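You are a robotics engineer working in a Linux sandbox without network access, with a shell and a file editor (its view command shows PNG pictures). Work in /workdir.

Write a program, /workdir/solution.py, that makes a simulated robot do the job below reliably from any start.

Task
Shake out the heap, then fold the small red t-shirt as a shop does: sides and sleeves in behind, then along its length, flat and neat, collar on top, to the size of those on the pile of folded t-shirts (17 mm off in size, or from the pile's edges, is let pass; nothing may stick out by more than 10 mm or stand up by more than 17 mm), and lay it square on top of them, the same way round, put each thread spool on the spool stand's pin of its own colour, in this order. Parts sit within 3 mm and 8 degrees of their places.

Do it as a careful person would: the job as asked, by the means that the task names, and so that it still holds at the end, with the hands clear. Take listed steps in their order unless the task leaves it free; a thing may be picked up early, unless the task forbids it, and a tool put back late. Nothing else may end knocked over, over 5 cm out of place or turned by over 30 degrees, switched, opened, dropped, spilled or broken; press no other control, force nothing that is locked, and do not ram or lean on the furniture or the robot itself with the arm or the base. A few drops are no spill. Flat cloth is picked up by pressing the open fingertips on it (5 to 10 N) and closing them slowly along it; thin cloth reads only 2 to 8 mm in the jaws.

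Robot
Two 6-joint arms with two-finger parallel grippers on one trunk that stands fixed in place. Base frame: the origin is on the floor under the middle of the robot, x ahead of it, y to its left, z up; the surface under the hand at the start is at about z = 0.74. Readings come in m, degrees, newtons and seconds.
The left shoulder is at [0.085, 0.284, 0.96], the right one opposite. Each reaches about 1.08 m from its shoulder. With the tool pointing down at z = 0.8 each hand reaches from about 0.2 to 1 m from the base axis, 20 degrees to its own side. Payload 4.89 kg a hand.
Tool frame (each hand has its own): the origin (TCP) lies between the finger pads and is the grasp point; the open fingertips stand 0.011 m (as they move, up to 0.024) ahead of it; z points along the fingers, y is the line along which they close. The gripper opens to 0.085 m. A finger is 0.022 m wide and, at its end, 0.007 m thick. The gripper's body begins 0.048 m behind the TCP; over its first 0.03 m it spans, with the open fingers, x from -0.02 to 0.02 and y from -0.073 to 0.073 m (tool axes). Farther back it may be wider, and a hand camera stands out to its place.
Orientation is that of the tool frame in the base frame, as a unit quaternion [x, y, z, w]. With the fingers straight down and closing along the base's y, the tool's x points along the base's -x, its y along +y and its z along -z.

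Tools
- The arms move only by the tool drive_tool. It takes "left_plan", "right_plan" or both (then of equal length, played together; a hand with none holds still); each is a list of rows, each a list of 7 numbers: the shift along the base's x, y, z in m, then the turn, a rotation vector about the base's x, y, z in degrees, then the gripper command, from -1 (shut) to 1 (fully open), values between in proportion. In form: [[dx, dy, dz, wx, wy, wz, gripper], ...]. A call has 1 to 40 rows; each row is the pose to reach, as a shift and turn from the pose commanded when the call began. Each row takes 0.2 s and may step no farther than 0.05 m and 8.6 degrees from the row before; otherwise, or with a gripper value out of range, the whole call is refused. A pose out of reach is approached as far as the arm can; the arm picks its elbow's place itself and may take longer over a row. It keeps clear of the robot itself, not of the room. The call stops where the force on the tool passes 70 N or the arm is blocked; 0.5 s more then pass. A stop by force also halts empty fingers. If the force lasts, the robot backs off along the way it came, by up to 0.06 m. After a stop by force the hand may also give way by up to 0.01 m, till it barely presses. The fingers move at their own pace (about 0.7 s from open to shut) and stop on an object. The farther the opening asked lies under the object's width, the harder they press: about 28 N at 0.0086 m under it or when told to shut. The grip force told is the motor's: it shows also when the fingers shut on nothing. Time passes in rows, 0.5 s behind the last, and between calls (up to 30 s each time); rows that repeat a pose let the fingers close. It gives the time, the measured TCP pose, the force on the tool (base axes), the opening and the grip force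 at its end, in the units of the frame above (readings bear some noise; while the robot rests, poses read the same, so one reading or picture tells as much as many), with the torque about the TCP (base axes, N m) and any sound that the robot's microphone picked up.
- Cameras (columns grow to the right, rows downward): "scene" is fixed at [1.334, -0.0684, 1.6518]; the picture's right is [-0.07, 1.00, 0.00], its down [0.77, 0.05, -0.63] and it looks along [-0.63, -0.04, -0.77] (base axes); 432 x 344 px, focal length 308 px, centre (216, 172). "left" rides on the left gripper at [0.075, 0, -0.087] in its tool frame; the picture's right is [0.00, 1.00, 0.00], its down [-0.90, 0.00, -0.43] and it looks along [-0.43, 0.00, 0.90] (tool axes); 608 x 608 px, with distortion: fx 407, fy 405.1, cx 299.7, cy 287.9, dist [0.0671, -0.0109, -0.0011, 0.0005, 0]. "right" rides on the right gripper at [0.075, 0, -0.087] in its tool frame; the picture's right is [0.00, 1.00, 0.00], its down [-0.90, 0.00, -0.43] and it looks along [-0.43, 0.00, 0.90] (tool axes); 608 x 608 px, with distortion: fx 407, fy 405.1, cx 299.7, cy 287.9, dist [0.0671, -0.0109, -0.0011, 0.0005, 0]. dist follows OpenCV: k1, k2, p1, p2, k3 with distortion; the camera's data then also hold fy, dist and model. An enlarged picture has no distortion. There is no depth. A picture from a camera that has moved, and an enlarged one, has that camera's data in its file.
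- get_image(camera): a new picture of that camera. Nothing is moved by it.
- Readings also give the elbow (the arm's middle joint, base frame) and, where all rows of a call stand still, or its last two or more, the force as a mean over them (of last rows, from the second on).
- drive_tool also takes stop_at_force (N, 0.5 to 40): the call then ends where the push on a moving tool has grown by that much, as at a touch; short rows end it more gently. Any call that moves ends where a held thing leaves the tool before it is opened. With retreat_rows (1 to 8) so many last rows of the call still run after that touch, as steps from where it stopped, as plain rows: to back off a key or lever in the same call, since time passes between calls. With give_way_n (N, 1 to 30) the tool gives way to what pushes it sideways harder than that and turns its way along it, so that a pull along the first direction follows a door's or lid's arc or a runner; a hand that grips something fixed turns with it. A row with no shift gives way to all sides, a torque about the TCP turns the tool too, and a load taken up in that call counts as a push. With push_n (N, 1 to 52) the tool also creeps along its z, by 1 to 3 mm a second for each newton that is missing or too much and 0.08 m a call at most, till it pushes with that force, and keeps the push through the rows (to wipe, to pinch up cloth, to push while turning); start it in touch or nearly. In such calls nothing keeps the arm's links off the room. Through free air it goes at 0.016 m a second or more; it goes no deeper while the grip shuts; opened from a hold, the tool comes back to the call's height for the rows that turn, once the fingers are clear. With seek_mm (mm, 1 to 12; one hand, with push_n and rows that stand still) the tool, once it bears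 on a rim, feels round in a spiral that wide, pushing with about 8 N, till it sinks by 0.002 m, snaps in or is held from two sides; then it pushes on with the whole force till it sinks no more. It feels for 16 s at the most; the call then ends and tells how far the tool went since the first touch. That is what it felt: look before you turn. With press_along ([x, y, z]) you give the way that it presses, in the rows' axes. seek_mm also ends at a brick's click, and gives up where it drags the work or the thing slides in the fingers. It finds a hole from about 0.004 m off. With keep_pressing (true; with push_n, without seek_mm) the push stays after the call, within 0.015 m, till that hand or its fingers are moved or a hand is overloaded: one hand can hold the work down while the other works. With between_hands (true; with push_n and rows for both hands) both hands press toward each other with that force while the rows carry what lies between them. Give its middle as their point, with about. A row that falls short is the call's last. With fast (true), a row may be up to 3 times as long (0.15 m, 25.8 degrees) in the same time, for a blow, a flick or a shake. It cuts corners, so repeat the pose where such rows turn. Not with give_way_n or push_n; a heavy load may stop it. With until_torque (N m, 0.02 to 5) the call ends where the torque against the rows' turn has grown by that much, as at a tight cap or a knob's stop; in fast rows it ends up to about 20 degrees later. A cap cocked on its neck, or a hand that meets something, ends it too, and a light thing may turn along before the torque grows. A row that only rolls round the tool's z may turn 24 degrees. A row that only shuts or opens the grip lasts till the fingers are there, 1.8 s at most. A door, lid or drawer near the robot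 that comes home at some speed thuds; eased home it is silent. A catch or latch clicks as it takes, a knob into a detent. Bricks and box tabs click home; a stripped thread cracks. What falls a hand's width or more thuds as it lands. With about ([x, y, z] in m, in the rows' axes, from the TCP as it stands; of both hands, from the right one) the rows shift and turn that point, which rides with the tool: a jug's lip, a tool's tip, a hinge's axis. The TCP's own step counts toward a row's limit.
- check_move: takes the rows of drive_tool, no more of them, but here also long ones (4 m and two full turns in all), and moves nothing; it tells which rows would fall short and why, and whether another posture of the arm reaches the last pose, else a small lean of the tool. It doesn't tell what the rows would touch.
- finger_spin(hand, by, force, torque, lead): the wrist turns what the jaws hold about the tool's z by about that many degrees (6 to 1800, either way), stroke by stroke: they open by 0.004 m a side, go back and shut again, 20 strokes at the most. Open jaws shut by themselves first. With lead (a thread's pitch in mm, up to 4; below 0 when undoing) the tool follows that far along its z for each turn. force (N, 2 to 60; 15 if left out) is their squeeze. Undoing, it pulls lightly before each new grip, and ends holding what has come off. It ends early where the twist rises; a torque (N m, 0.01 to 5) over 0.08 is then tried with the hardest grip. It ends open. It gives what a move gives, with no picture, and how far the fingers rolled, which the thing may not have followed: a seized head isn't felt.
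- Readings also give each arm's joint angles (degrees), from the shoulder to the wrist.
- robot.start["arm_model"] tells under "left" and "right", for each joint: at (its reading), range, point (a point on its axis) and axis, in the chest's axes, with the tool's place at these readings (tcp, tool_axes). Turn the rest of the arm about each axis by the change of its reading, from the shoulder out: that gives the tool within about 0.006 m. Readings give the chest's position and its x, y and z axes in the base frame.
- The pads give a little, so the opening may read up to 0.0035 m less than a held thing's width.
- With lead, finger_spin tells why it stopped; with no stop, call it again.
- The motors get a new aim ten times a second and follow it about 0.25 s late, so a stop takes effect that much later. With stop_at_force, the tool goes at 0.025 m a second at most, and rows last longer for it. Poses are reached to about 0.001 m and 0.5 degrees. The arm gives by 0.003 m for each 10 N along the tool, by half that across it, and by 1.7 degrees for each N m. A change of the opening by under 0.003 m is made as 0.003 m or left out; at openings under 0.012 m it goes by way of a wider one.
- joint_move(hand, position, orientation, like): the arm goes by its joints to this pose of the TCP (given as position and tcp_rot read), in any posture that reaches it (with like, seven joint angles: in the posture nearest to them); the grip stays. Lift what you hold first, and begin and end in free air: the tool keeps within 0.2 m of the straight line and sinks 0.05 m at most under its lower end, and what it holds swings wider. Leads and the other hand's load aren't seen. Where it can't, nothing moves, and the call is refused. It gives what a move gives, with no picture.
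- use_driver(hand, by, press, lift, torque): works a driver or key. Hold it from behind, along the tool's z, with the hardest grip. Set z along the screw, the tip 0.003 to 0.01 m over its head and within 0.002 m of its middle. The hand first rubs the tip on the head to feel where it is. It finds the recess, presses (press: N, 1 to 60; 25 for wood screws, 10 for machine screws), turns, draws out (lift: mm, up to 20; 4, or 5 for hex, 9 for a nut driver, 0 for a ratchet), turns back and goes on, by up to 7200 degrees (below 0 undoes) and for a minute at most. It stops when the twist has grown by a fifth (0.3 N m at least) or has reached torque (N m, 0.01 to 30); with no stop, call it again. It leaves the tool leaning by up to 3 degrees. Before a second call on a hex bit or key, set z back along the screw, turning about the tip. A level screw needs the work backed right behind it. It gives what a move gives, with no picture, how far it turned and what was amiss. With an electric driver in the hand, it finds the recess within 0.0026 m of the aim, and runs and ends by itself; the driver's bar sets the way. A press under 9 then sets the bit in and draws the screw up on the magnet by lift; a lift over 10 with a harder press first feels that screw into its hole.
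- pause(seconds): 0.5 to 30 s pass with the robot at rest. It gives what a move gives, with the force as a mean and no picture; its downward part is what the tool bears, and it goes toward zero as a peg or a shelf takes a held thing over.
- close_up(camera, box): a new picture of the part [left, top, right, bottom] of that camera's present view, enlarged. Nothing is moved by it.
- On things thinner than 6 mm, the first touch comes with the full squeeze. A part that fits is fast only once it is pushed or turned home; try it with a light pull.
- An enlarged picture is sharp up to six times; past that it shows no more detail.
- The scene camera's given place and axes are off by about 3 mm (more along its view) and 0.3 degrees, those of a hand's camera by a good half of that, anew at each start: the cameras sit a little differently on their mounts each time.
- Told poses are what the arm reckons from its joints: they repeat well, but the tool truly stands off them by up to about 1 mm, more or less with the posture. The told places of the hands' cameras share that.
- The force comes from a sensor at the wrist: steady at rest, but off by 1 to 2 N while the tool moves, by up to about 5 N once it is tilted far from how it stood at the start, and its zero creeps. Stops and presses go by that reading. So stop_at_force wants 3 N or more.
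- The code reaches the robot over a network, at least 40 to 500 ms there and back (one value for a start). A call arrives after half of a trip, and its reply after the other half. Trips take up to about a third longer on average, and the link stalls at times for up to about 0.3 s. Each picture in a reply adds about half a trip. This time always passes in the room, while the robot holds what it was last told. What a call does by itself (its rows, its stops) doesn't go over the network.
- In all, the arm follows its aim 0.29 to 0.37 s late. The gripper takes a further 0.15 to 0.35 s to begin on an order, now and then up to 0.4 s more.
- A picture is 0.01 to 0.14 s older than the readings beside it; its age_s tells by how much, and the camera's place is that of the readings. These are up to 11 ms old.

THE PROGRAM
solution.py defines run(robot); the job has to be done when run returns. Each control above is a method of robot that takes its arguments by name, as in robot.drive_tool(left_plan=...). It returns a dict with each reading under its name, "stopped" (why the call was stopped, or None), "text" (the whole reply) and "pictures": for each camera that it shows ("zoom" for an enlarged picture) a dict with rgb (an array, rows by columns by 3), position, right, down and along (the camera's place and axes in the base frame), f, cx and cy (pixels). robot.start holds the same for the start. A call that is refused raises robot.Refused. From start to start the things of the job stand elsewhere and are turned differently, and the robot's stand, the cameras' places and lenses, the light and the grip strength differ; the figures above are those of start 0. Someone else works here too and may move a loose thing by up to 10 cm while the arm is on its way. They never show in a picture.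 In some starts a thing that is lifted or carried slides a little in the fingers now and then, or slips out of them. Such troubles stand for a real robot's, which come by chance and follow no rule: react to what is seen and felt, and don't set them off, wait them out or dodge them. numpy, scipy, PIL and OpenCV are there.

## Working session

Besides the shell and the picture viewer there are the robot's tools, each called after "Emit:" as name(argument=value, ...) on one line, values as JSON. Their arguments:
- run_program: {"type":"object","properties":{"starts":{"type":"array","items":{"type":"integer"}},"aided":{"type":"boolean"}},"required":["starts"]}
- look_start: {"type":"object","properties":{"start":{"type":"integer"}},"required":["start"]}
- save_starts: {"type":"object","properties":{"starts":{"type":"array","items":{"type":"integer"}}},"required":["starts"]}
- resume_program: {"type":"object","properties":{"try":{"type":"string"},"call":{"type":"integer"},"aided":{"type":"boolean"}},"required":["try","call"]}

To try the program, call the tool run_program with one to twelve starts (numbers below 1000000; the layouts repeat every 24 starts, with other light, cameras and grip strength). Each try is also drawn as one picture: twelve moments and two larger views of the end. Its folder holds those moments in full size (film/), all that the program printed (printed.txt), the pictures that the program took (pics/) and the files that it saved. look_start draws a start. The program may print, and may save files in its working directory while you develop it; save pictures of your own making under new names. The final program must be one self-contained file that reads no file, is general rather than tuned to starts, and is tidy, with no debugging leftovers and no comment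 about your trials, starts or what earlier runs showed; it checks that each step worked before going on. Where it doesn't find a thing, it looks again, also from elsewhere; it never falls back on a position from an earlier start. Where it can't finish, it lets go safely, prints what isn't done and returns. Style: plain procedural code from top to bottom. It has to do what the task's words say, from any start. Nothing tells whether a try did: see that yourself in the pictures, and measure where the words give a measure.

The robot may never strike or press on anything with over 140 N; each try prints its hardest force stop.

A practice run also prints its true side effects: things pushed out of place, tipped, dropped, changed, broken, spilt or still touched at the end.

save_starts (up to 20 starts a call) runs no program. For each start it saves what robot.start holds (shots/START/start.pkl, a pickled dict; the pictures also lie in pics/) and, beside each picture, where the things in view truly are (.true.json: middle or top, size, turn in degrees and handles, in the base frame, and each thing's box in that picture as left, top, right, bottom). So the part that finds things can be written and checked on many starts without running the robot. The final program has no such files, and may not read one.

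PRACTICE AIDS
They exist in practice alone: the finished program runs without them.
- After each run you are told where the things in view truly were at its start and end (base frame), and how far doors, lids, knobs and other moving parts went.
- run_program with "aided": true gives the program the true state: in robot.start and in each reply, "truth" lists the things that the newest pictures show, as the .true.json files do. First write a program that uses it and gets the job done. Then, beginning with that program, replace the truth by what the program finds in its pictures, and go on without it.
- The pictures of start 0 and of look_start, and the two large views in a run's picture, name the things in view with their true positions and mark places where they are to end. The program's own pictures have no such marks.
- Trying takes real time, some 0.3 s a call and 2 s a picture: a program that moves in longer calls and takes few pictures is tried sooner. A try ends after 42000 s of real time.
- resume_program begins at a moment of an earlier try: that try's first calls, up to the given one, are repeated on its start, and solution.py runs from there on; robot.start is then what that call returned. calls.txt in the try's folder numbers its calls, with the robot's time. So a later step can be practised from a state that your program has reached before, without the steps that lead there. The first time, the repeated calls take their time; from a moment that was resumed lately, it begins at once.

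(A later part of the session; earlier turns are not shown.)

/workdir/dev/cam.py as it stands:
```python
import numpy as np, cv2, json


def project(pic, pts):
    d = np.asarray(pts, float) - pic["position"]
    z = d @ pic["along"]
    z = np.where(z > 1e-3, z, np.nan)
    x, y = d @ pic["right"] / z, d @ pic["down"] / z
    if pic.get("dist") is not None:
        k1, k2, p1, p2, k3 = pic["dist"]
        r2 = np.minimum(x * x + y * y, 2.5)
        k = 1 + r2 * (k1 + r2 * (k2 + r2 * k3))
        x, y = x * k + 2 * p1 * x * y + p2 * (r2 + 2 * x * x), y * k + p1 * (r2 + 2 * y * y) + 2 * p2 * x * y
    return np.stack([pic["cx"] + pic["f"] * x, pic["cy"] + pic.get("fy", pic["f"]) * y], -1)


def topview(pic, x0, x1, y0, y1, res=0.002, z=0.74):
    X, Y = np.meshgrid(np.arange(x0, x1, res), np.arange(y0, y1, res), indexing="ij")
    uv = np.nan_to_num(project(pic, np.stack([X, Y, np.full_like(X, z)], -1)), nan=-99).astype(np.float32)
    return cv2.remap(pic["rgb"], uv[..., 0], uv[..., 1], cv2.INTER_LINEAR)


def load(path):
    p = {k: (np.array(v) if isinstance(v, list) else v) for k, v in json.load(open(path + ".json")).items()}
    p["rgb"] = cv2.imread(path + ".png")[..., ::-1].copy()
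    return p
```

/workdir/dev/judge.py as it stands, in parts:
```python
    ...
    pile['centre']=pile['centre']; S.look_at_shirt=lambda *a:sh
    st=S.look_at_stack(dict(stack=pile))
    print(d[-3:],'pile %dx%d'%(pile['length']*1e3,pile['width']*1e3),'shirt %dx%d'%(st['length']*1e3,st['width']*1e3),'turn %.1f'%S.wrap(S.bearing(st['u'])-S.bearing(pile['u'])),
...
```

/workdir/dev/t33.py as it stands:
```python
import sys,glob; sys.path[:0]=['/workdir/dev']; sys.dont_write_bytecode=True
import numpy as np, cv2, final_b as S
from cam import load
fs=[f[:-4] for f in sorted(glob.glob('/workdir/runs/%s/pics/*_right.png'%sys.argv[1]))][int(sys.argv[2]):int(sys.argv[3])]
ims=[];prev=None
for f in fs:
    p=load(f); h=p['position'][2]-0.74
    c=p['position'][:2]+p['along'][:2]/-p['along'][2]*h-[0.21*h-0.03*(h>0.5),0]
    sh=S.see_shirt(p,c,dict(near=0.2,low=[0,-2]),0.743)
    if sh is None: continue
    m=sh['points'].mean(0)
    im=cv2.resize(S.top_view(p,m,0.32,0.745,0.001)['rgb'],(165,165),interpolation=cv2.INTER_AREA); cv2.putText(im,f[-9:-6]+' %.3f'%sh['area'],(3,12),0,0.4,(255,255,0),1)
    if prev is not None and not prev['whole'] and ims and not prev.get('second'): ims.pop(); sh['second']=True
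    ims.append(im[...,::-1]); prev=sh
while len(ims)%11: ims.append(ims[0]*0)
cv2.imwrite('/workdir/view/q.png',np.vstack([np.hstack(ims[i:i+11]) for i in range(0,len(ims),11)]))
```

Emit:
run_program(starts=[134,135,136,137,138,139,140,141,142,143,144,145])

```text
start 134: the program ran to its end; ended at 553 s after 226 calls; force stops 0; side effects: none; picture: runs/030_start134/film.png
truly, at the start (base frame, m): small red t-shirt middle [0.919, -0.44, 0.772], its own corners (two of the hem, then the upper outer ends) [[0.841, -0.427, 0.741], [0.913, -0.435, 0.741], [0.946, -0.547, 0.741], [0.882, -0.353, 0.741]], the middle of its top edge [0.996, -0.48, 0.745], 20% lying open; red thread spool middle [0.468, 0.29, 0.767], turned 90.0 degrees; orange thread spool middle [0.639, 0.177, 0.758], turned -144.0 degrees; yellow thread spool middle [0.514, 0.373, 0.767], turned -163.0 degrees; green thread spool middle [0.476, 0.175, 0.752], turned 2.0 degrees; blue thread spool middle [0.465, 0.372, 0.767], turned -82.0 degrees; purple thread spool middle [0.577, 0.346, 0.767], turned 90.0 degrees; black thread spool middle [0.523, 0.29, 0.767], turned 90.0 degrees; grey sewing board middle [0.605, 0.29, 0.744], turned -90.0 degrees; spool stand middle [0.697, 0.29, 0.77], turned -90.0 degrees; folded t-shirt middle [0.546, -0.468, 0.771], turned -83.0 degrees; folded t-shirt middle [0.557, -0.458, 0.75], turned -85.0 degrees
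truly, at the end (base frame, m): small red t-shirt middle [0.536, -0.466, 0.794], its own corners (two of the hem, then the upper outer ends) [[0.627, -0.415, 0.786], [0.638, -0.459, 0.786], [0.553, -0.41, 0.794], [0.586, -0.515, 0.801]], the middle of its top edge [0.645, -0.459, 0.788], 26% lying open; red thread spool middle [0.657, 0.343, 0.781], turned 90.0 degrees; orange thread spool middle [0.657, 0.29, 0.781], turned -144.0 degrees; yellow thread spool middle [0.656, 0.237, 0.781], turned -163.0 degrees; green thread spool middle [0.697, 0.317, 0.781], turned -70.0 degrees; blue thread spool middle [0.697, 0.262, 0.781], turned -82.0 degrees; purple thread spool middle [0.737, 0.343, 0.781], turned 90.0 degrees; black thread spool middle [0.737, 0.236, 0.781], turned 90.0 degrees; grey sewing board middle [0.605, 0.29, 0.744], turned -90.0 degrees; folded t-shirt middle [0.546, -0.468, 0.771], turned -83.0 degrees; spool stand middle [0.697, 0.29, 0.77], turned -90.0 degrees; folded t-shirt middle [0.557, -0.458, 0.75], turned -85.0 degrees
Done.

start 135: the program ran to its end; ended at 513 s after 248 calls; force stops 0; side effects: none; picture: runs/030_start135/film.png
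truly, at the start (base frame, m): small red t-shirt middle [1.02, -0.431, 0.772], its own corners (two of the hem, then the upper outer ends) [[0.941, -0.419, 0.741], [1.014, -0.427, 0.741], [1.048, -0.538, 0.741], [0.982, -0.345, 0.741]], the middle of its top edge [1.097, -0.471, 0.745], 21% lying open; red thread spool middle [0.526, 0.217, 0.758], turned 36.0 degrees; orange thread spool middle [0.721, 0.171, 0.758], turned 58.0 degrees; yellow thread spool middle [0.623, 0.346, 0.767], turned 90.0 degrees; green thread spool middle [0.587, 0.221, 0.767], turned 129.0 degrees; blue thread spool middle [0.509, 0.399, 0.752], turned -128.0 degrees; purple thread spool middle [0.677, 0.346, 0.767], turned 90.0 degrees; black thread spool middle [0.623, 0.29, 0.767], turned 90.0 degrees; grey sewing board middle [0.705, 0.29, 0.744], turned -90.0 degrees; spool stand middle [0.797, 0.29, 0.77], turned -90.0 degrees; folded t-shirt middle [0.689, -0.467, 0.771], turned -113.0 degrees; folded t-shirt middle [0.698, -0.462, 0.75], turned -115.0 degrees
truly, at the end (base frame, m): small red t-shirt middle [0.675, -0.459, 0.793], its own corners (two of the hem, then the upper outer ends) [[0.774, -0.482, 0.789], [0.771, -0.505, 0.787], [0.702, -0.416, 0.791], [0.685, -0.527, 0.797]], the middle of its top edge [0.776, -0.513, 0.788], 26% lying open; red thread spool middle [0.756, 0.344, 0.781], turned 36.0 degrees; orange thread spool middle [0.758, 0.29, 0.781], turned 64.0 degrees; yellow thread spool middle [0.757, 0.236, 0.781], turned 97.0 degrees; green thread spool middle [0.797, 0.318, 0.781], turned 143.0 degrees; blue thread spool middle [0.797, 0.264, 0.781], turned 0.0 degrees; purple thread spool middle [0.837, 0.344, 0.781], turned 90.0 degrees; black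 thread spool middle [0.837, 0.236, 0.781], turned 90.0 degrees; grey sewing board middle [0.705, 0.29, 0.744], turned -90.0 degrees; spool stand middle [0.797, 0.29, 0.77], turned -90.0 degrees; folded t-shirt middle [0.69, -0.467, 0.771], turned -113.0 degrees; folded t-shirt middle [0.698, -0.462, 0.75], turned -115.0 degrees
Done.

start 136: the program ran to its end; ended at 1396 s after 562 calls; force stops 0; side effects: none; picture: runs/030_start136/film.png
truly, at the start (base frame, m): small red t-shirt middle [1.001, -0.394, 0.772], its own corners (two of the hem, then the upper outer ends) [[0.93, -0.428, 0.741], [0.994, -0.394, 0.741], [1.084, -0.467, 0.741], [0.921, -0.344, 0.741]], the middle of its top edge [1.087, -0.384, 0.745], 20% lying open; red thread spool middle [0.583, 0.262, 0.767], turned -76.0 degrees; orange thread spool middle [0.689, 0.235, 0.767], turned 177.0 degrees; yellow thread spool middle [0.623, 0.346, 0.767], turned 90.0 degrees; green thread spool middle [0.614, 0.177, 0.752], turned 6.0 degrees; blue thread spool middle [0.511, 0.372, 0.752], turned -79.0 degrees; purple thread spool middle [0.677, 0.346, 0.767], turned 90.0 degrees; black thread spool middle [0.635, 0.257, 0.767], turned -14.0 degrees; grey sewing board middle [0.705, 0.29, 0.744], turned -90.0 degrees; folded t-shirt middle [0.646, -0.43, 0.771], turned -106.0 degrees; folded t-shirt middle [0.656, -0.429, 0.75], turned -108.0 degrees; spool stand middle [0.797, 0.29, 0.77], turned -90.0 degrees
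truly, at the end (base frame, m): small red t-shirt middle [0.634, -0.429, 0.793], its own corners (two of the hem, then the upper outer ends) [[0.728, -0.398, 0.785], [0.698, -0.539, 0.783], [0.68, -0.414, 0.79], [0.636, -0.483, 0.803]], the middle of its top edge [0.755, -0.443, 0.783], 28% lying open; red thread spool middle [0.757, 0.344, 0.781], turned -75.0 degrees; orange thread spool middle [0.756, 0.29, 0.781], turned 178.0 degrees; yellow thread spool middle [0.757, 0.236, 0.781], turned 90.0 degrees; green thread spool middle [0.796, 0.317, 0.781], turned 180.0 degrees; blue thread spool middle [0.797, 0.263, 0.781], turned 180.0 degrees; purple thread spool middle [0.838, 0.344, 0.781], turned 90.0 degrees; black thread spool middle [0.837, 0.237, 0.781], turned -13.0 degrees; grey sewing board middle [0.705, 0.29, 0.744], turned -90.0 degrees; spool stand middle [0.797, 0.29, 0.77], turned -90.0 degrees; folded t-shirt middle [0.646, -0.43, 0.771], turned -106.0 degrees; folded t-shirt middle [0.656, -0.429, 0.75], turned -108.0 degrees
Done.

start 137: the program ran to its end; ended at 544 s after 233 calls; force stops 0; side effects: none; picture: runs/030_start137/film.png
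truly, at the start (base frame, m): small red t-shirt middle [0.778, -0.371, 0.772], its own corners (two of the hem, then the upper outer ends) [[0.7, -0.387, 0.741], [0.77, -0.369, 0.741], [0.841, -0.462, 0.741], [0.712, -0.303, 0.741]], the middle of its top edge [0.864, -0.382, 0.745], 20% lying open; red thread spool middle [0.368, 0.39, 0.767], turned 90.0 degrees; orange thread spool middle [0.558, 0.269, 0.758], turned -118.0 degrees; yellow thread spool middle [0.412, 0.463, 0.767], turned -152.0 degrees; green thread spool middle [0.327, 0.311, 0.758], turned 102.0 degrees; blue thread spool middle [0.368, 0.446, 0.767], turned 90.0 degrees; purple thread spool middle [0.477, 0.446, 0.767], turned 90.0 degrees; black thread spool middle [0.432, 0.364, 0.767], turned -131.0 degrees; grey sewing board middle [0.505, 0.39, 0.744], turned -90.0 degrees; spool stand middle [0.597, 0.39, 0.77], turned -90.0 degrees
truly, at the end (base frame, m): small red t-shirt middle [0.482, -0.345, 0.794], its own corners (two of the hem, then the upper outer ends) [[0.591, -0.306, 0.786], [0.579, -0.34, 0.786], [0.508, -0.297, 0.791], [0.511, -0.383, 0.801]], the middle of its top edge [0.589, -0.36, 0.79], 26% lying open; red thread spool middle [0.557, 0.444, 0.781], turned 91.0 degrees; orange thread spool middle [0.557, 0.39, 0.781], turned -118.0 degrees; yellow thread spool middle [0.557, 0.336, 0.781], turned -152.0 degrees; green thread spool middle [0.598, 0.417, 0.781], turned 9.0 degrees; blue thread spool middle [0.597, 0.363, 0.781], turned 90.0 degrees; purple thread spool middle [0.638, 0.443, 0.781], turned 90.0 degrees; black thread spool middle [0.637, 0.336, 0.781], turned -132.0 degrees; folded t-shirt middle [0.48, -0.344, 0.771], turned -87.0 degrees;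 grey sewing board middle [0.505, 0.39, 0.744], turned -90.0 degrees; spool stand middle [0.597, 0.39, 0.77], turned -90.0 degrees; folded t-shirt middle [0.496, -0.344, 0.75], turned -91.0 degrees
Done.

start 138: the program ran to its end; ended at 572 s after 260 calls; force stops 0; side effects: none; picture: runs/030_start138/film.png
truly, at the start (base frame, m): small red t-shirt middle [0.974, -0.488, 0.772], its own corners (two of the hem, then the upper outer ends) [[0.895, -0.495, 0.741], [0.967, -0.484, 0.741], [1.027, -0.584, 0.741], [0.915, -0.413, 0.741]], the middle of its top edge [1.058, -0.507, 0.745], 20% lying open; red thread spool middle [0.507, 0.252, 0.767], turned 68.0 degrees; orange thread spool middle [0.627, 0.216, 0.767], turned 62.0 degrees; yellow thread spool middle [0.573, 0.296, 0.767], turned 90.0 degrees; green thread spool middle [0.518, 0.184, 0.767], turned 90.0 degrees; blue thread spool middle [0.458, 0.322, 0.752], turned -95.0 degrees; purple thread spool middle [0.623, 0.323, 0.767], turned -128.0 degrees; black thread spool middle [0.573, 0.24, 0.767], turned 90.0 degrees; grey sewing board middle [0.655, 0.24, 0.744], turned -90.0 degrees; spool stand middle [0.747, 0.24, 0.77], turned -90.0 degrees; folded t-shirt middle [0.613, -0.484, 0.771], turned -84.0 degrees; folded t-shirt middle [0.625, -0.476, 0.75], turned -87.0 degrees
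truly, at the end (base frame, m): small red t-shirt middle [0.605, -0.485, 0.794], its own corners (two of the hem, then the upper outer ends) [[0.69, -0.462, 0.792], [0.71, -0.496, 0.794], [0.625, -0.437, 0.791], [0.643, -0.526, 0.798]], the middle of its top edge [0.714, -0.462, 0.783], 28% lying open; red thread spool middle [0.707, 0.293, 0.781], turned 74.0 degrees; orange thread spool middle [0.707, 0.239, 0.781], turned 62.0 degrees; yellow thread spool middle [0.707, 0.186, 0.781], turned 90.0 degrees; green thread spool middle [0.747, 0.266, 0.781], turned 90.0 degrees; blue thread spool middle [0.746, 0.212, 0.781], turned 107.0 degrees; purple thread spool middle [0.787, 0.294, 0.781], turned -145.0 degrees; black thread spool middle [0.787, 0.186, 0.781], turned 90.0 degrees; grey sewing board middle [0.655, 0.24, 0.744], turned -90.0 degrees; spool stand middle [0.747, 0.24, 0.77], turned -90.0 degrees; folded t-shirt middle [0.613, -0.484, 0.771], turned -84.0 degrees; folded t-shirt middle [0.625, -0.476, 0.75], turned -87.0 degrees
Done.

start 139: the program ran to its end; ended at 510 s after 247 calls; force stops 0; side effects: none; picture: runs/030_start139/film.png
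truly, at the start (base frame, m): small red t-shirt middle [0.946, -0.458, 0.772], its own corners (two of the hem, then the upper outer ends) [[0.869, -0.475, 0.741], [0.939, -0.456, 0.741], [1.011, -0.548, 0.741], [0.88, -0.391, 0.741]], the middle of its top edge [1.033, -0.468, 0.745], 20% lying open; red thread spool middle [0.518, 0.24, 0.767], turned 90.0 degrees; orange thread spool middle [0.655, 0.133, 0.752], turned -3.0 degrees; yellow thread spool middle [0.559, 0.302, 0.767], turned -124.0 degrees; green thread spool middle [0.534, 0.166, 0.767], turned -165.0 degrees; blue thread spool middle [0.503, 0.292, 0.767], turned -85.0 degrees; purple thread spool middle [0.627, 0.296, 0.767], turned 90.0 degrees; black thread spool middle [0.61, 0.213, 0.767], turned 71.0 degrees; grey sewing board middle [0.655, 0.24, 0.744], turned -90.0 degrees; spool stand middle [0.747, 0.24, 0.77], turned -90.0 degrees; folded t-shirt middle [0.615, -0.47, 0.771], turned -90.0 degrees; folded t-shirt middle [0.625, -0.467, 0.75], turned -93.0 degrees
truly, at the end (base frame, m): small red t-shirt middle [0.608, -0.464, 0.792], its own corners (two of the hem, then the upper outer ends) [[0.706, -0.425, 0.786], [0.697, -0.468, 0.793], [0.648, -0.419, 0.791], [0.656, -0.524, 0.797]], the middle of its top edge [0.72, -0.466, 0.783], 28% lying open; red thread spool middle [0.707, 0.294, 0.781], turned 90.0 degrees; orange thread spool middle [0.707, 0.239, 0.781], turned -39.0 degrees; yellow thread spool middle [0.707, 0.186, 0.781], turned -124.0 degrees; green thread spool middle [0.747, 0.267, 0.781], turned -165.0 degrees; blue thread spool middle [0.747, 0.213, 0.781], turned -71.0 degrees; purple thread spool middle [0.788, 0.294, 0.781], turned 90.0 degrees;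 black thread spool middle [0.787, 0.185, 0.781], turned 78.0 degrees; grey sewing board middle [0.655, 0.24, 0.744], turned -90.0 degrees; spool stand middle [0.747, 0.24, 0.77], turned -90.0 degrees; folded t-shirt middle [0.615, -0.472, 0.771], turned -91.0 degrees; folded t-shirt middle [0.625, -0.467, 0.75], turned -93.0 degrees
Done.

start 140: the program ran to its end; ended at 2116 s after 842 calls; force stops 0; side effects: none; picture: runs/030_start140/film.png
truly, at the start (base frame, m): small red t-shirt middle [0.741, -0.751, 0.772], its own corners (two of the hem, then the upper outer ends) [[0.667, -0.779, 0.741], [0.734, -0.75, 0.741], [0.817, -0.831, 0.741], [0.666, -0.694, 0.741]], the middle of its top edge [0.828, -0.748, 0.745], 21% lying open; red thread spool middle [0.318, 0.04, 0.767], turned 90.0 degrees; orange thread spool middle [0.506, -0.071, 0.758], turned -130.0 degrees; yellow thread spool middle [0.373, 0.096, 0.767], turned 90.0 degrees; green thread spool middle [0.291, -0.012, 0.767], turned 158.0 degrees; blue thread spool middle [0.311, 0.109, 0.767], turned -151.0 degrees; purple thread spool middle [0.427, 0.096, 0.767], turned 90.0 degrees; black thread spool middle [0.407, 0.048, 0.767], turned -8.0 degrees; spool stand middle [0.547, 0.04, 0.77], turned -90.0 degrees; grey sewing board middle [0.455, 0.04, 0.744], turned -90.0 degrees; folded t-shirt middle [0.39, -0.686, 0.771], turned -76.0 degrees; folded t-shirt middle [0.4, -0.673, 0.75], turned -79.0 degrees
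truly, at the end (base frame, m): small red t-shirt middle [0.383, -0.687, 0.794], its own corners (two of the hem, then the upper outer ends) [[0.486, -0.617, 0.787], [0.477, -0.679, 0.788], [0.4, -0.656, 0.791], [0.403, -0.697, 0.797]], the middle of its top edge [0.487, -0.669, 0.783], 26% lying open; red thread spool middle [0.507, 0.094, 0.781], turned 90.0 degrees; orange thread spool middle [0.507, 0.04, 0.781], turned -130.0 degrees; yellow thread spool middle [0.507, -0.014, 0.781], turned 90.0 degrees; green thread spool middle [0.547, 0.068, 0.781], turned 158.0 degrees; blue thread spool middle [0.547, 0.013, 0.781], turned -151.0 degrees; purple thread spool middle [0.587, 0.095, 0.781], turned 90.0 degrees; black thread spool middle [0.588, -0.015, 0.781], turned -7.0 degrees; folded t-shirt middle [0.39, -0.686, 0.771], turned -76.0 degrees; grey sewing board middle [0.455, 0.04, 0.744], turned -90.0 degrees; spool stand middle [0.547, 0.04, 0.77], turned -90.0 degrees; folded t-shirt middle [0.4, -0.674, 0.75], turned -79.0 degrees
Done.

start 141: the program ran to its end; ended at 642 s after 295 calls; force stops 0; side effects: none; picture: runs/030_start141/film.png
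truly, at the start (base frame, m): small red t-shirt middle [0.98, -0.375, 0.772], its own corners (two of the hem, then the upper outer ends) [[0.904, -0.353, 0.741], [0.975, -0.37, 0.741], [0.994, -0.485, 0.741], [0.954, -0.284, 0.741]], the middle of its top edge [1.051, -0.425, 0.745], 20% lying open; red thread spool middle [0.518, 0.34, 0.767], turned 90.0 degrees; orange thread spool middle [0.645, 0.22, 0.758], turned 79.0 degrees; yellow thread spool middle [0.58, 0.451, 0.752], turned -175.0 degrees; green thread spool middle [0.512, 0.231, 0.752], turned -4.0 degrees; blue thread spool middle [0.492, 0.391, 0.767], turned -11.0 degrees; purple thread spool middle [0.625, 0.423, 0.767], turned -84.0 degrees; black thread spool middle [0.573, 0.34, 0.767], turned 90.0 degrees; spool stand middle [0.747, 0.34, 0.77], turned -90.0 degrees; grey sewing board middle [0.655, 0.34, 0.744], turned -90.0 degrees; folded t-shirt middle [0.602, -0.411, 0.771], turned -77.0 degrees; folded t-shirt middle [0.612, -0.399, 0.75], turned -79.0 degrees
truly, at the end (base frame, m): small red t-shirt middle [0.59, -0.414, 0.794], its own corners (two of the hem, then the upper outer ends) [[0.683, -0.346, 0.786], [0.685, -0.392, 0.788], [0.612, -0.351, 0.8], [0.608, -0.442, 0.794]], the middle of its top edge [0.699, -0.396, 0.785], 26% lying open; red thread spool middle [0.708, 0.394, 0.781], turned 90.0 degrees; orange thread spool middle [0.708, 0.34, 0.781], turned 73.0 degrees; yellow thread spool middle [0.707, 0.285, 0.781], turned 144.0 degrees; green thread spool middle [0.748, 0.366, 0.781], turned -1.0 degrees; blue thread spool middle [0.748, 0.312, 0.781], turned -10.0 degrees; purple thread spool middle [0.787, 0.393, 0.781], turned -83.0 degrees; black thread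 spool middle [0.787, 0.285, 0.781], turned 90.0 degrees; grey sewing board middle [0.655, 0.34, 0.744], turned -90.0 degrees; spool stand middle [0.747, 0.34, 0.77], turned -90.0 degrees; folded t-shirt middle [0.604, -0.41, 0.771], turned -76.0 degrees; folded t-shirt middle [0.612, -0.399, 0.75], turned -79.0 degrees
Done.

start 142: the program ran to its end; ended at 645 s after 279 calls; force stops 0; side effects: none; picture: runs/030_start142/film.png
truly, at the start (base frame, m): small red t-shirt middle [0.971, -0.36, 0.772], its own corners (two of the hem, then the upper outer ends) [[0.894, -0.343, 0.741], [0.966, -0.355, 0.741], [0.992, -0.468, 0.741], [0.94, -0.271, 0.741]], the middle of its top edge [1.046, -0.404, 0.745], 21% lying open; red thread spool middle [0.518, 0.34, 0.767], turned 90.0 degrees; orange thread spool middle [0.648, 0.301, 0.767], turned -137.0 degrees; yellow thread spool middle [0.57, 0.415, 0.767], turned 15.0 degrees; green thread spool middle [0.533, 0.271, 0.767], turned 170.0 degrees; blue thread spool middle [0.482, 0.442, 0.752], turned 39.0 degrees; purple thread spool middle [0.631, 0.423, 0.767], turned -158.0 degrees; black thread spool middle [0.598, 0.336, 0.767], turned -125.0 degrees; grey sewing board middle [0.655, 0.34, 0.744], turned -90.0 degrees; spool stand middle [0.747, 0.34, 0.77], turned -90.0 degrees; folded t-shirt middle [0.585, -0.403, 0.771], turned -85.0 degrees; folded t-shirt middle [0.597, -0.395, 0.75], turned -87.0 degrees
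truly, at the end (base frame, m): small red t-shirt middle [0.571, -0.402, 0.793], its own corners (two of the hem, then the upper outer ends) [[0.663, -0.367, 0.785], [0.665, -0.405, 0.79], [0.595, -0.342, 0.792], [0.591, -0.427, 0.795]], the middle of its top edge [0.686, -0.386, 0.783], 27% lying open; red thread spool middle [0.707, 0.393, 0.781], turned 90.0 degrees; orange thread spool middle [0.707, 0.339, 0.781], turned -143.0 degrees; yellow thread spool middle [0.707, 0.286, 0.781], turned 14.0 degrees; green thread spool middle [0.747, 0.366, 0.781], turned 172.0 degrees; blue thread spool middle [0.748, 0.312, 0.781], turned -36.0 degrees; purple thread spool middle [0.787, 0.393, 0.781], turned -144.0 degrees; black thread spool middle [0.786, 0.285, 0.781], turned -125.0 degrees; grey sewing board middle [0.655, 0.34, 0.744], turned -90.0 degrees; spool stand middle [0.747, 0.339, 0.77], turned -90.0 degrees; folded t-shirt middle [0.585, -0.403, 0.771], turned -85.0 degrees; folded t-shirt middle [0.597, -0.395, 0.75], turned -87.0 degrees
Done.

start 143: the program ran to its end; ended at 451 s after 210 calls; force stops 0; side effects: none; picture: runs/030_start143/film.png
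truly, at the start (base frame, m): small red t-shirt middle [0.815, -0.319, 0.772], its own corners (two of the hem, then the upper outer ends) [[0.736, -0.322, 0.741], [0.809, -0.316, 0.741], [0.863, -0.419, 0.741], [0.762, -0.241, 0.741]], the middle of its top edge [0.899, -0.344, 0.745], 21% lying open; red thread spool middle [0.342, 0.384, 0.767], turned 179.0 degrees; orange thread spool middle [0.432, 0.262, 0.758], turned -168.0 degrees; yellow thread spool middle [0.423, 0.446, 0.767], turned 90.0 degrees; green thread spool middle [0.362, 0.31, 0.767], turned 7.0 degrees; blue thread spool middle [0.346, 0.446, 0.767], turned 119.0 degrees; purple thread spool middle [0.501, 0.451, 0.767], turned -118.0 degrees; black thread spool middle [0.413, 0.359, 0.767], turned -105.0 degrees; spool stand middle [0.597, 0.39, 0.77], turned -90.0 degrees; grey sewing board middle [0.505, 0.39, 0.744], turned -90.0 degrees; folded t-shirt middle [0.51, -0.336, 0.771], turned -107.0 degrees
truly, at the end (base frame, m): small red t-shirt middle [0.498, -0.333, 0.793], its own corners (two of the hem, then the upper outer ends) [[0.581, -0.334, 0.786], [0.575, -0.355, 0.788], [0.532, -0.29, 0.791], [0.527, -0.405, 0.799]], the middle of its top edge [0.608, -0.377, 0.783], 28% lying open; red thread spool middle [0.557, 0.444, 0.781], turned 179.0 degrees; orange thread spool middle [0.557, 0.391, 0.781], turned -169.0 degrees; yellow thread spool middle [0.557, 0.337, 0.781], turned 90.0 degrees; green thread spool middle [0.597, 0.417, 0.781], turned -3.0 degrees; blue thread spool middle [0.597, 0.364, 0.781], turned 118.0 degrees; purple thread spool middle [0.636, 0.445, 0.781], turned -117.0 degrees; black thread spool middle [0.638, 0.337, 0.781], turned -109.0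 degrees; folded t-shirt middle [0.51, -0.336, 0.771], turned -107.0 degrees; grey sewing board middle [0.505, 0.39, 0.744], turned -90.0 degrees; spool stand middle [0.597, 0.39, 0.77], turned -90.0 degrees; folded t-shirt middle [0.52, -0.335, 0.75], turned -109.0 degrees
Done.

start 144: the program ran to its end; ended at 806 s after 346 calls; force stops 0; side effects: none; picture: runs/030_start144/film.png
truly, at the start (base frame, m): small red t-shirt middle [0.994, -0.39, 0.772], its own corners (two of the hem, then the upper outer ends) [[0.917, -0.371, 0.741], [0.988, -0.385, 0.741], [1.011, -0.5, 0.741], [0.965, -0.301, 0.741]], the middle of its top edge [1.067, -0.437, 0.745], 21% lying open; red thread spool middle [0.55, 0.305, 0.767], turned 9.0 degrees; orange thread spool middle [0.669, 0.172, 0.752], turned 2.0 degrees; yellow thread spool middle [0.623, 0.346, 0.767], turned 90.0 degrees; green thread spool middle [0.582, 0.228, 0.767], turned 85.0 degrees; blue thread spool middle [0.568, 0.346, 0.767], turned 90.0 degrees; purple thread spool middle [0.677, 0.346, 0.767], turned 90.0 degrees; black thread spool middle [0.623, 0.29, 0.767], turned 90.0 degrees; grey sewing board middle [0.705, 0.29, 0.744], turned -90.0 degrees; spool stand middle [0.797, 0.29, 0.77], turned -90.0 degrees
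truly, at the end (base frame, m): small red t-shirt middle [0.656, -0.455, 0.795], its own corners (two of the hem, then the upper outer ends) [[0.757, -0.413, 0.788], [0.741, -0.456, 0.794], [0.695, -0.404, 0.795], [0.683, -0.506, 0.796]], the middle of its top edge [0.763, -0.454, 0.783], 26% lying open; red thread spool middle [0.757, 0.343, 0.781], turned -2.0 degrees; orange thread spool middle [0.757, 0.29, 0.781], turned 36.0 degrees; yellow thread spool middle [0.757, 0.237, 0.781], turned 90.0 degrees; green thread spool middle [0.797, 0.317, 0.781], turned 85.0 degrees; blue thread spool middle [0.796, 0.264, 0.781], turned 66.0 degrees; purple thread spool middle [0.837, 0.344, 0.781], turned 98.0 degrees; black thread spool middle [0.837, 0.236, 0.781], turned 109.0 degrees; grey sewing board middle [0.705, 0.29, 0.744], turned -90.0 degrees; spool stand middle [0.797, 0.29, 0.77], turned -90.0 degrees; folded t-shirt middle [0.664, -0.458, 0.771], turned -90.0 degrees; folded t-shirt middle [0.675, -0.455, 0.75], turned -92.0 degrees
Done.

start 145: the program ran to its end; ended at 501 s after 226 calls; force stops 0; side effects: none; picture: runs/030_start145/film.png
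truly, at the start (base frame, m): small red t-shirt middle [0.898, -0.492, 0.772], its own corners (two of the hem, then the upper outer ends) [[0.82, -0.473, 0.741], [0.892, -0.487, 0.741], [0.916, -0.601, 0.741], [0.867, -0.402, 0.741]], the middle of its top edge [0.971, -0.538, 0.745], 21% lying open; red thread spool middle [0.468, 0.19, 0.767], turned 90.0 degrees; orange thread spool middle [0.621, 0.071, 0.758], turned -118.0 degrees; yellow thread spool middle [0.495, 0.262, 0.767], turned -133.0 degrees; green thread spool middle [0.449, 0.131, 0.767], turned 104.0 degrees; blue thread spool middle [0.445, 0.26, 0.767], turned -49.0 degrees; purple thread spool middle [0.577, 0.246, 0.767], turned 90.0 degrees; black thread spool middle [0.512, 0.16, 0.767], turned 68.0 degrees; grey sewing board middle [0.605, 0.19, 0.744], turned -90.0 degrees; spool stand middle [0.697, 0.19, 0.77], turned -90.0 degrees
truly, at the end (base frame, m): small red t-shirt middle [0.532, -0.534, 0.794], its own corners (two of the hem, then the upper outer ends) [[0.663, -0.475, 0.788], [0.608, -0.574, 0.786], [0.576, -0.476, 0.797], [0.555, -0.585, 0.801]], the middle of its top edge [0.64, -0.569, 0.783], 27% lying open; red thread spool middle [0.657, 0.243, 0.781], turned 90.0 degrees; orange thread spool middle [0.657, 0.19, 0.781], turned -118.0 degrees; yellow thread spool middle [0.657, 0.135, 0.781], turned -133.0 degrees; green thread spool middle [0.697, 0.217, 0.781], turned 107.0 degrees; blue thread spool middle [0.697, 0.163, 0.781], turned -49.0 degrees; purple thread spool middle [0.737, 0.243, 0.781], turned 90.0 degrees; black thread spool middle [0.737, 0.136, 0.781], turned 70.0 degrees; grey sewing board middle [0.605, 0.19, 0.744], turned -90.0 degrees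; folded t-shirt middle [0.537, -0.536, 0.771], turned -103.0 degrees; spool stand middle [0.697, 0.19, 0.77], turned -90.0 degrees; folded t-shirt middle [0.547, -0.537, 0.75], turned -105.0 degrees
Done.
```

```bash
cd /workdir && sed -i 's/S.look_at_stack(dict(stack=pile))/S.look_at_stack(dict(stack=pile,low=np.array([0,-2])))/' dev/judge.py && python3 dev/judge.py 030; python3 dev/t35.py 030
```

```text
134 pile 218x179 shirt 220x181 turn 1.3 over [4, 1, 4, -1] creases 0 looks 2 pics 18
135 pile 218x180 shirt 228x178 turn 2.8 over [-1, 7, -1, -3] creases 1 looks 3 pics 19
136 pile 216x178 shirt 235x196 turn 2.3 over [11, 11, 9, 9] creases 48 looks 2 pics 61
137 pile 219x180 shirt 224x183 turn 1.0 over [5, -1, 0, 4] creases 7 looks 4 pics 21
138 pile 218x179 shirt 234x184 turn 5.9 over [9, 8, 8, 8] creases 0 looks 2 pics 18
139 pile 218x179 shirt 230x191 turn 0.4 over [8, 5, 9, 3] creases 0 looks 3 pics 19
140 pile 219x179 shirt 229x175 turn -2.1 over [8, 5, -4, 1] creases 0 looks 2 pics 115
141 pile 218x180 shirt 225x177 turn 0.6 over [3, 4, -3, 0] creases 0 looks 3 pics 25
142 pile 218x181 shirt 236x179 turn 1.6 over [10, 9, 3, -3] creases 0 looks 2 pics 25
143 pile 219x180 shirt 235x183 turn -0.9 over [7, 8, 1, 3] creases 0 looks 2 pics 18
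144 pile 220x180 shirt 232x185 turn 0.7 over [9, 4, 3, 1] creases 0 looks 2 pics 38
145 pile 217x179 shirt 234x180 turn -0.7 over [12, 5, 1, 1] creases 0 looks 2 pics 20
134: 153 158; 135: 158 162 163; 136: 150 152; 137: 162 161 160 160; 138: 154 155; 139: 161m 161 161; 140: 160 161; 141: 152 156 157; 142: 158 160; 143: 156 161; 144: 152 160; 145: 153 157; 
```

View /workdir/view/j.png

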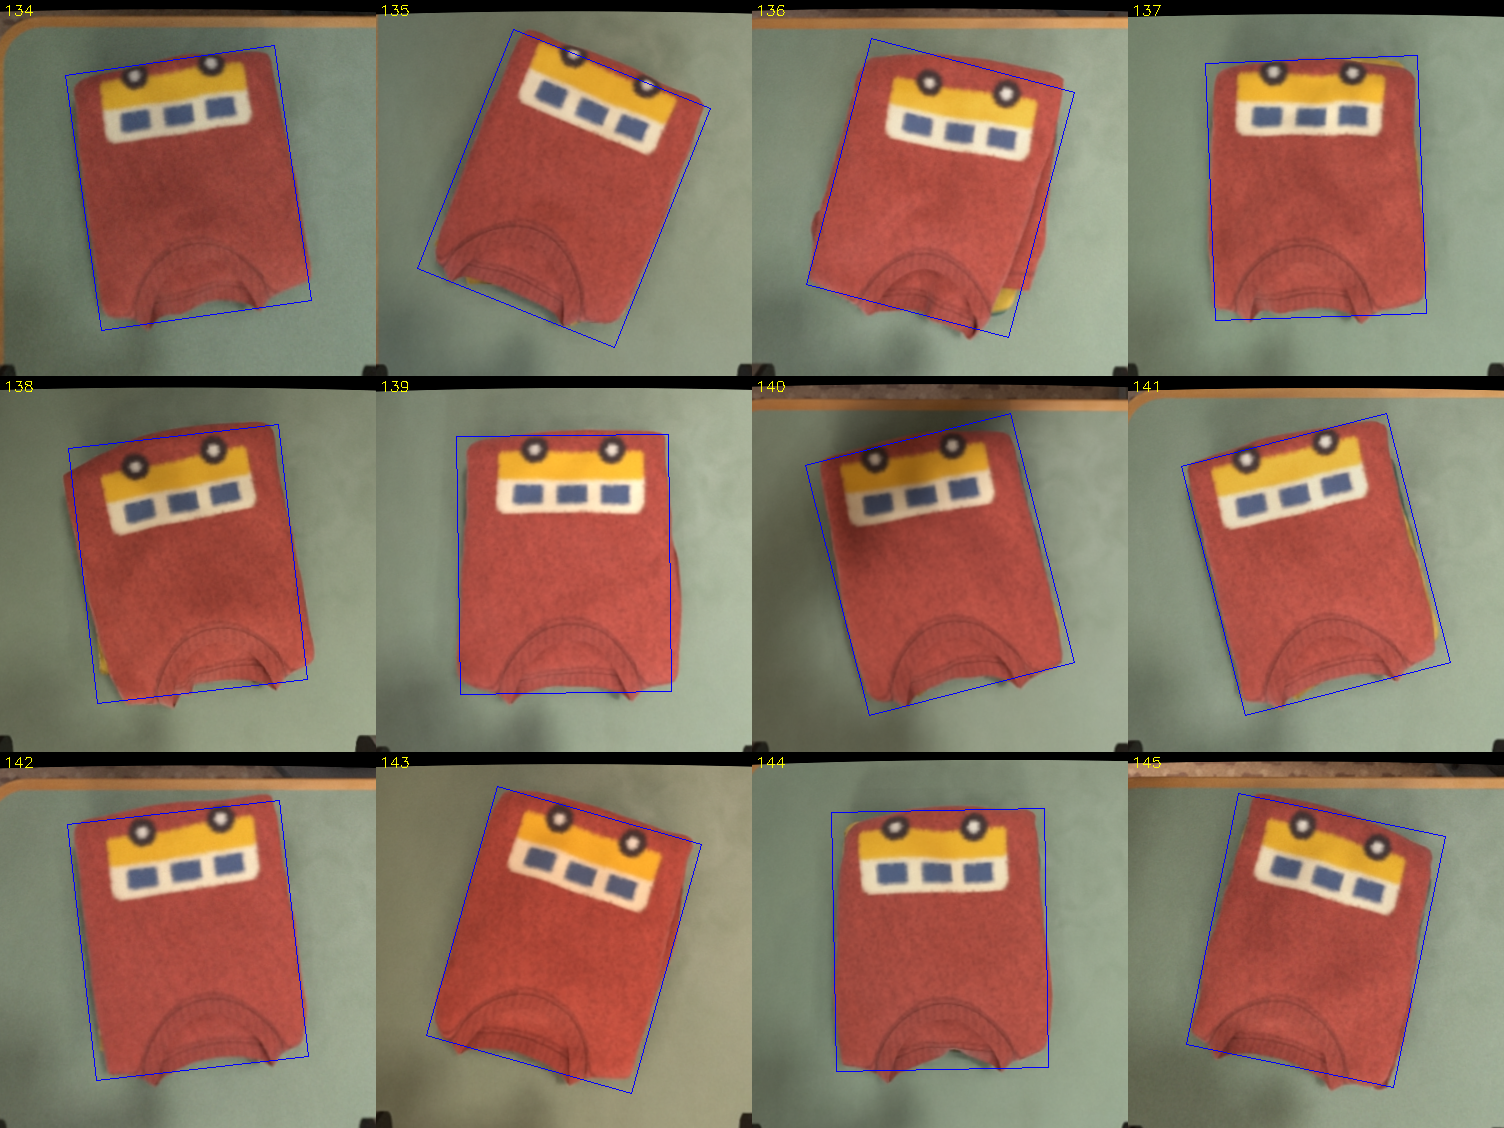

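```bash
cd /workdir && sed -i 's/(165,165)/(130,130)/; s/%11/%14/; s/i+11/i+14/; s/,11)\]/,14)]/' dev/t33.py && python3 dev/t33.py 030_start136 6 200 && cp view/q.png view/q1.png && python3 dev/t33.py 030_start144 6 200 && cp view/q.png view/q2.png && python3 dev/t33.py 030_start140 6 200 && python3 -c "
import cv2,numpy as np
cv2.imwrite('view/q1.png',np.vstack([cv2.imread('view/q1.png'),cv2.imread('view/q2.png')]))"
```

```text
(no output)
```

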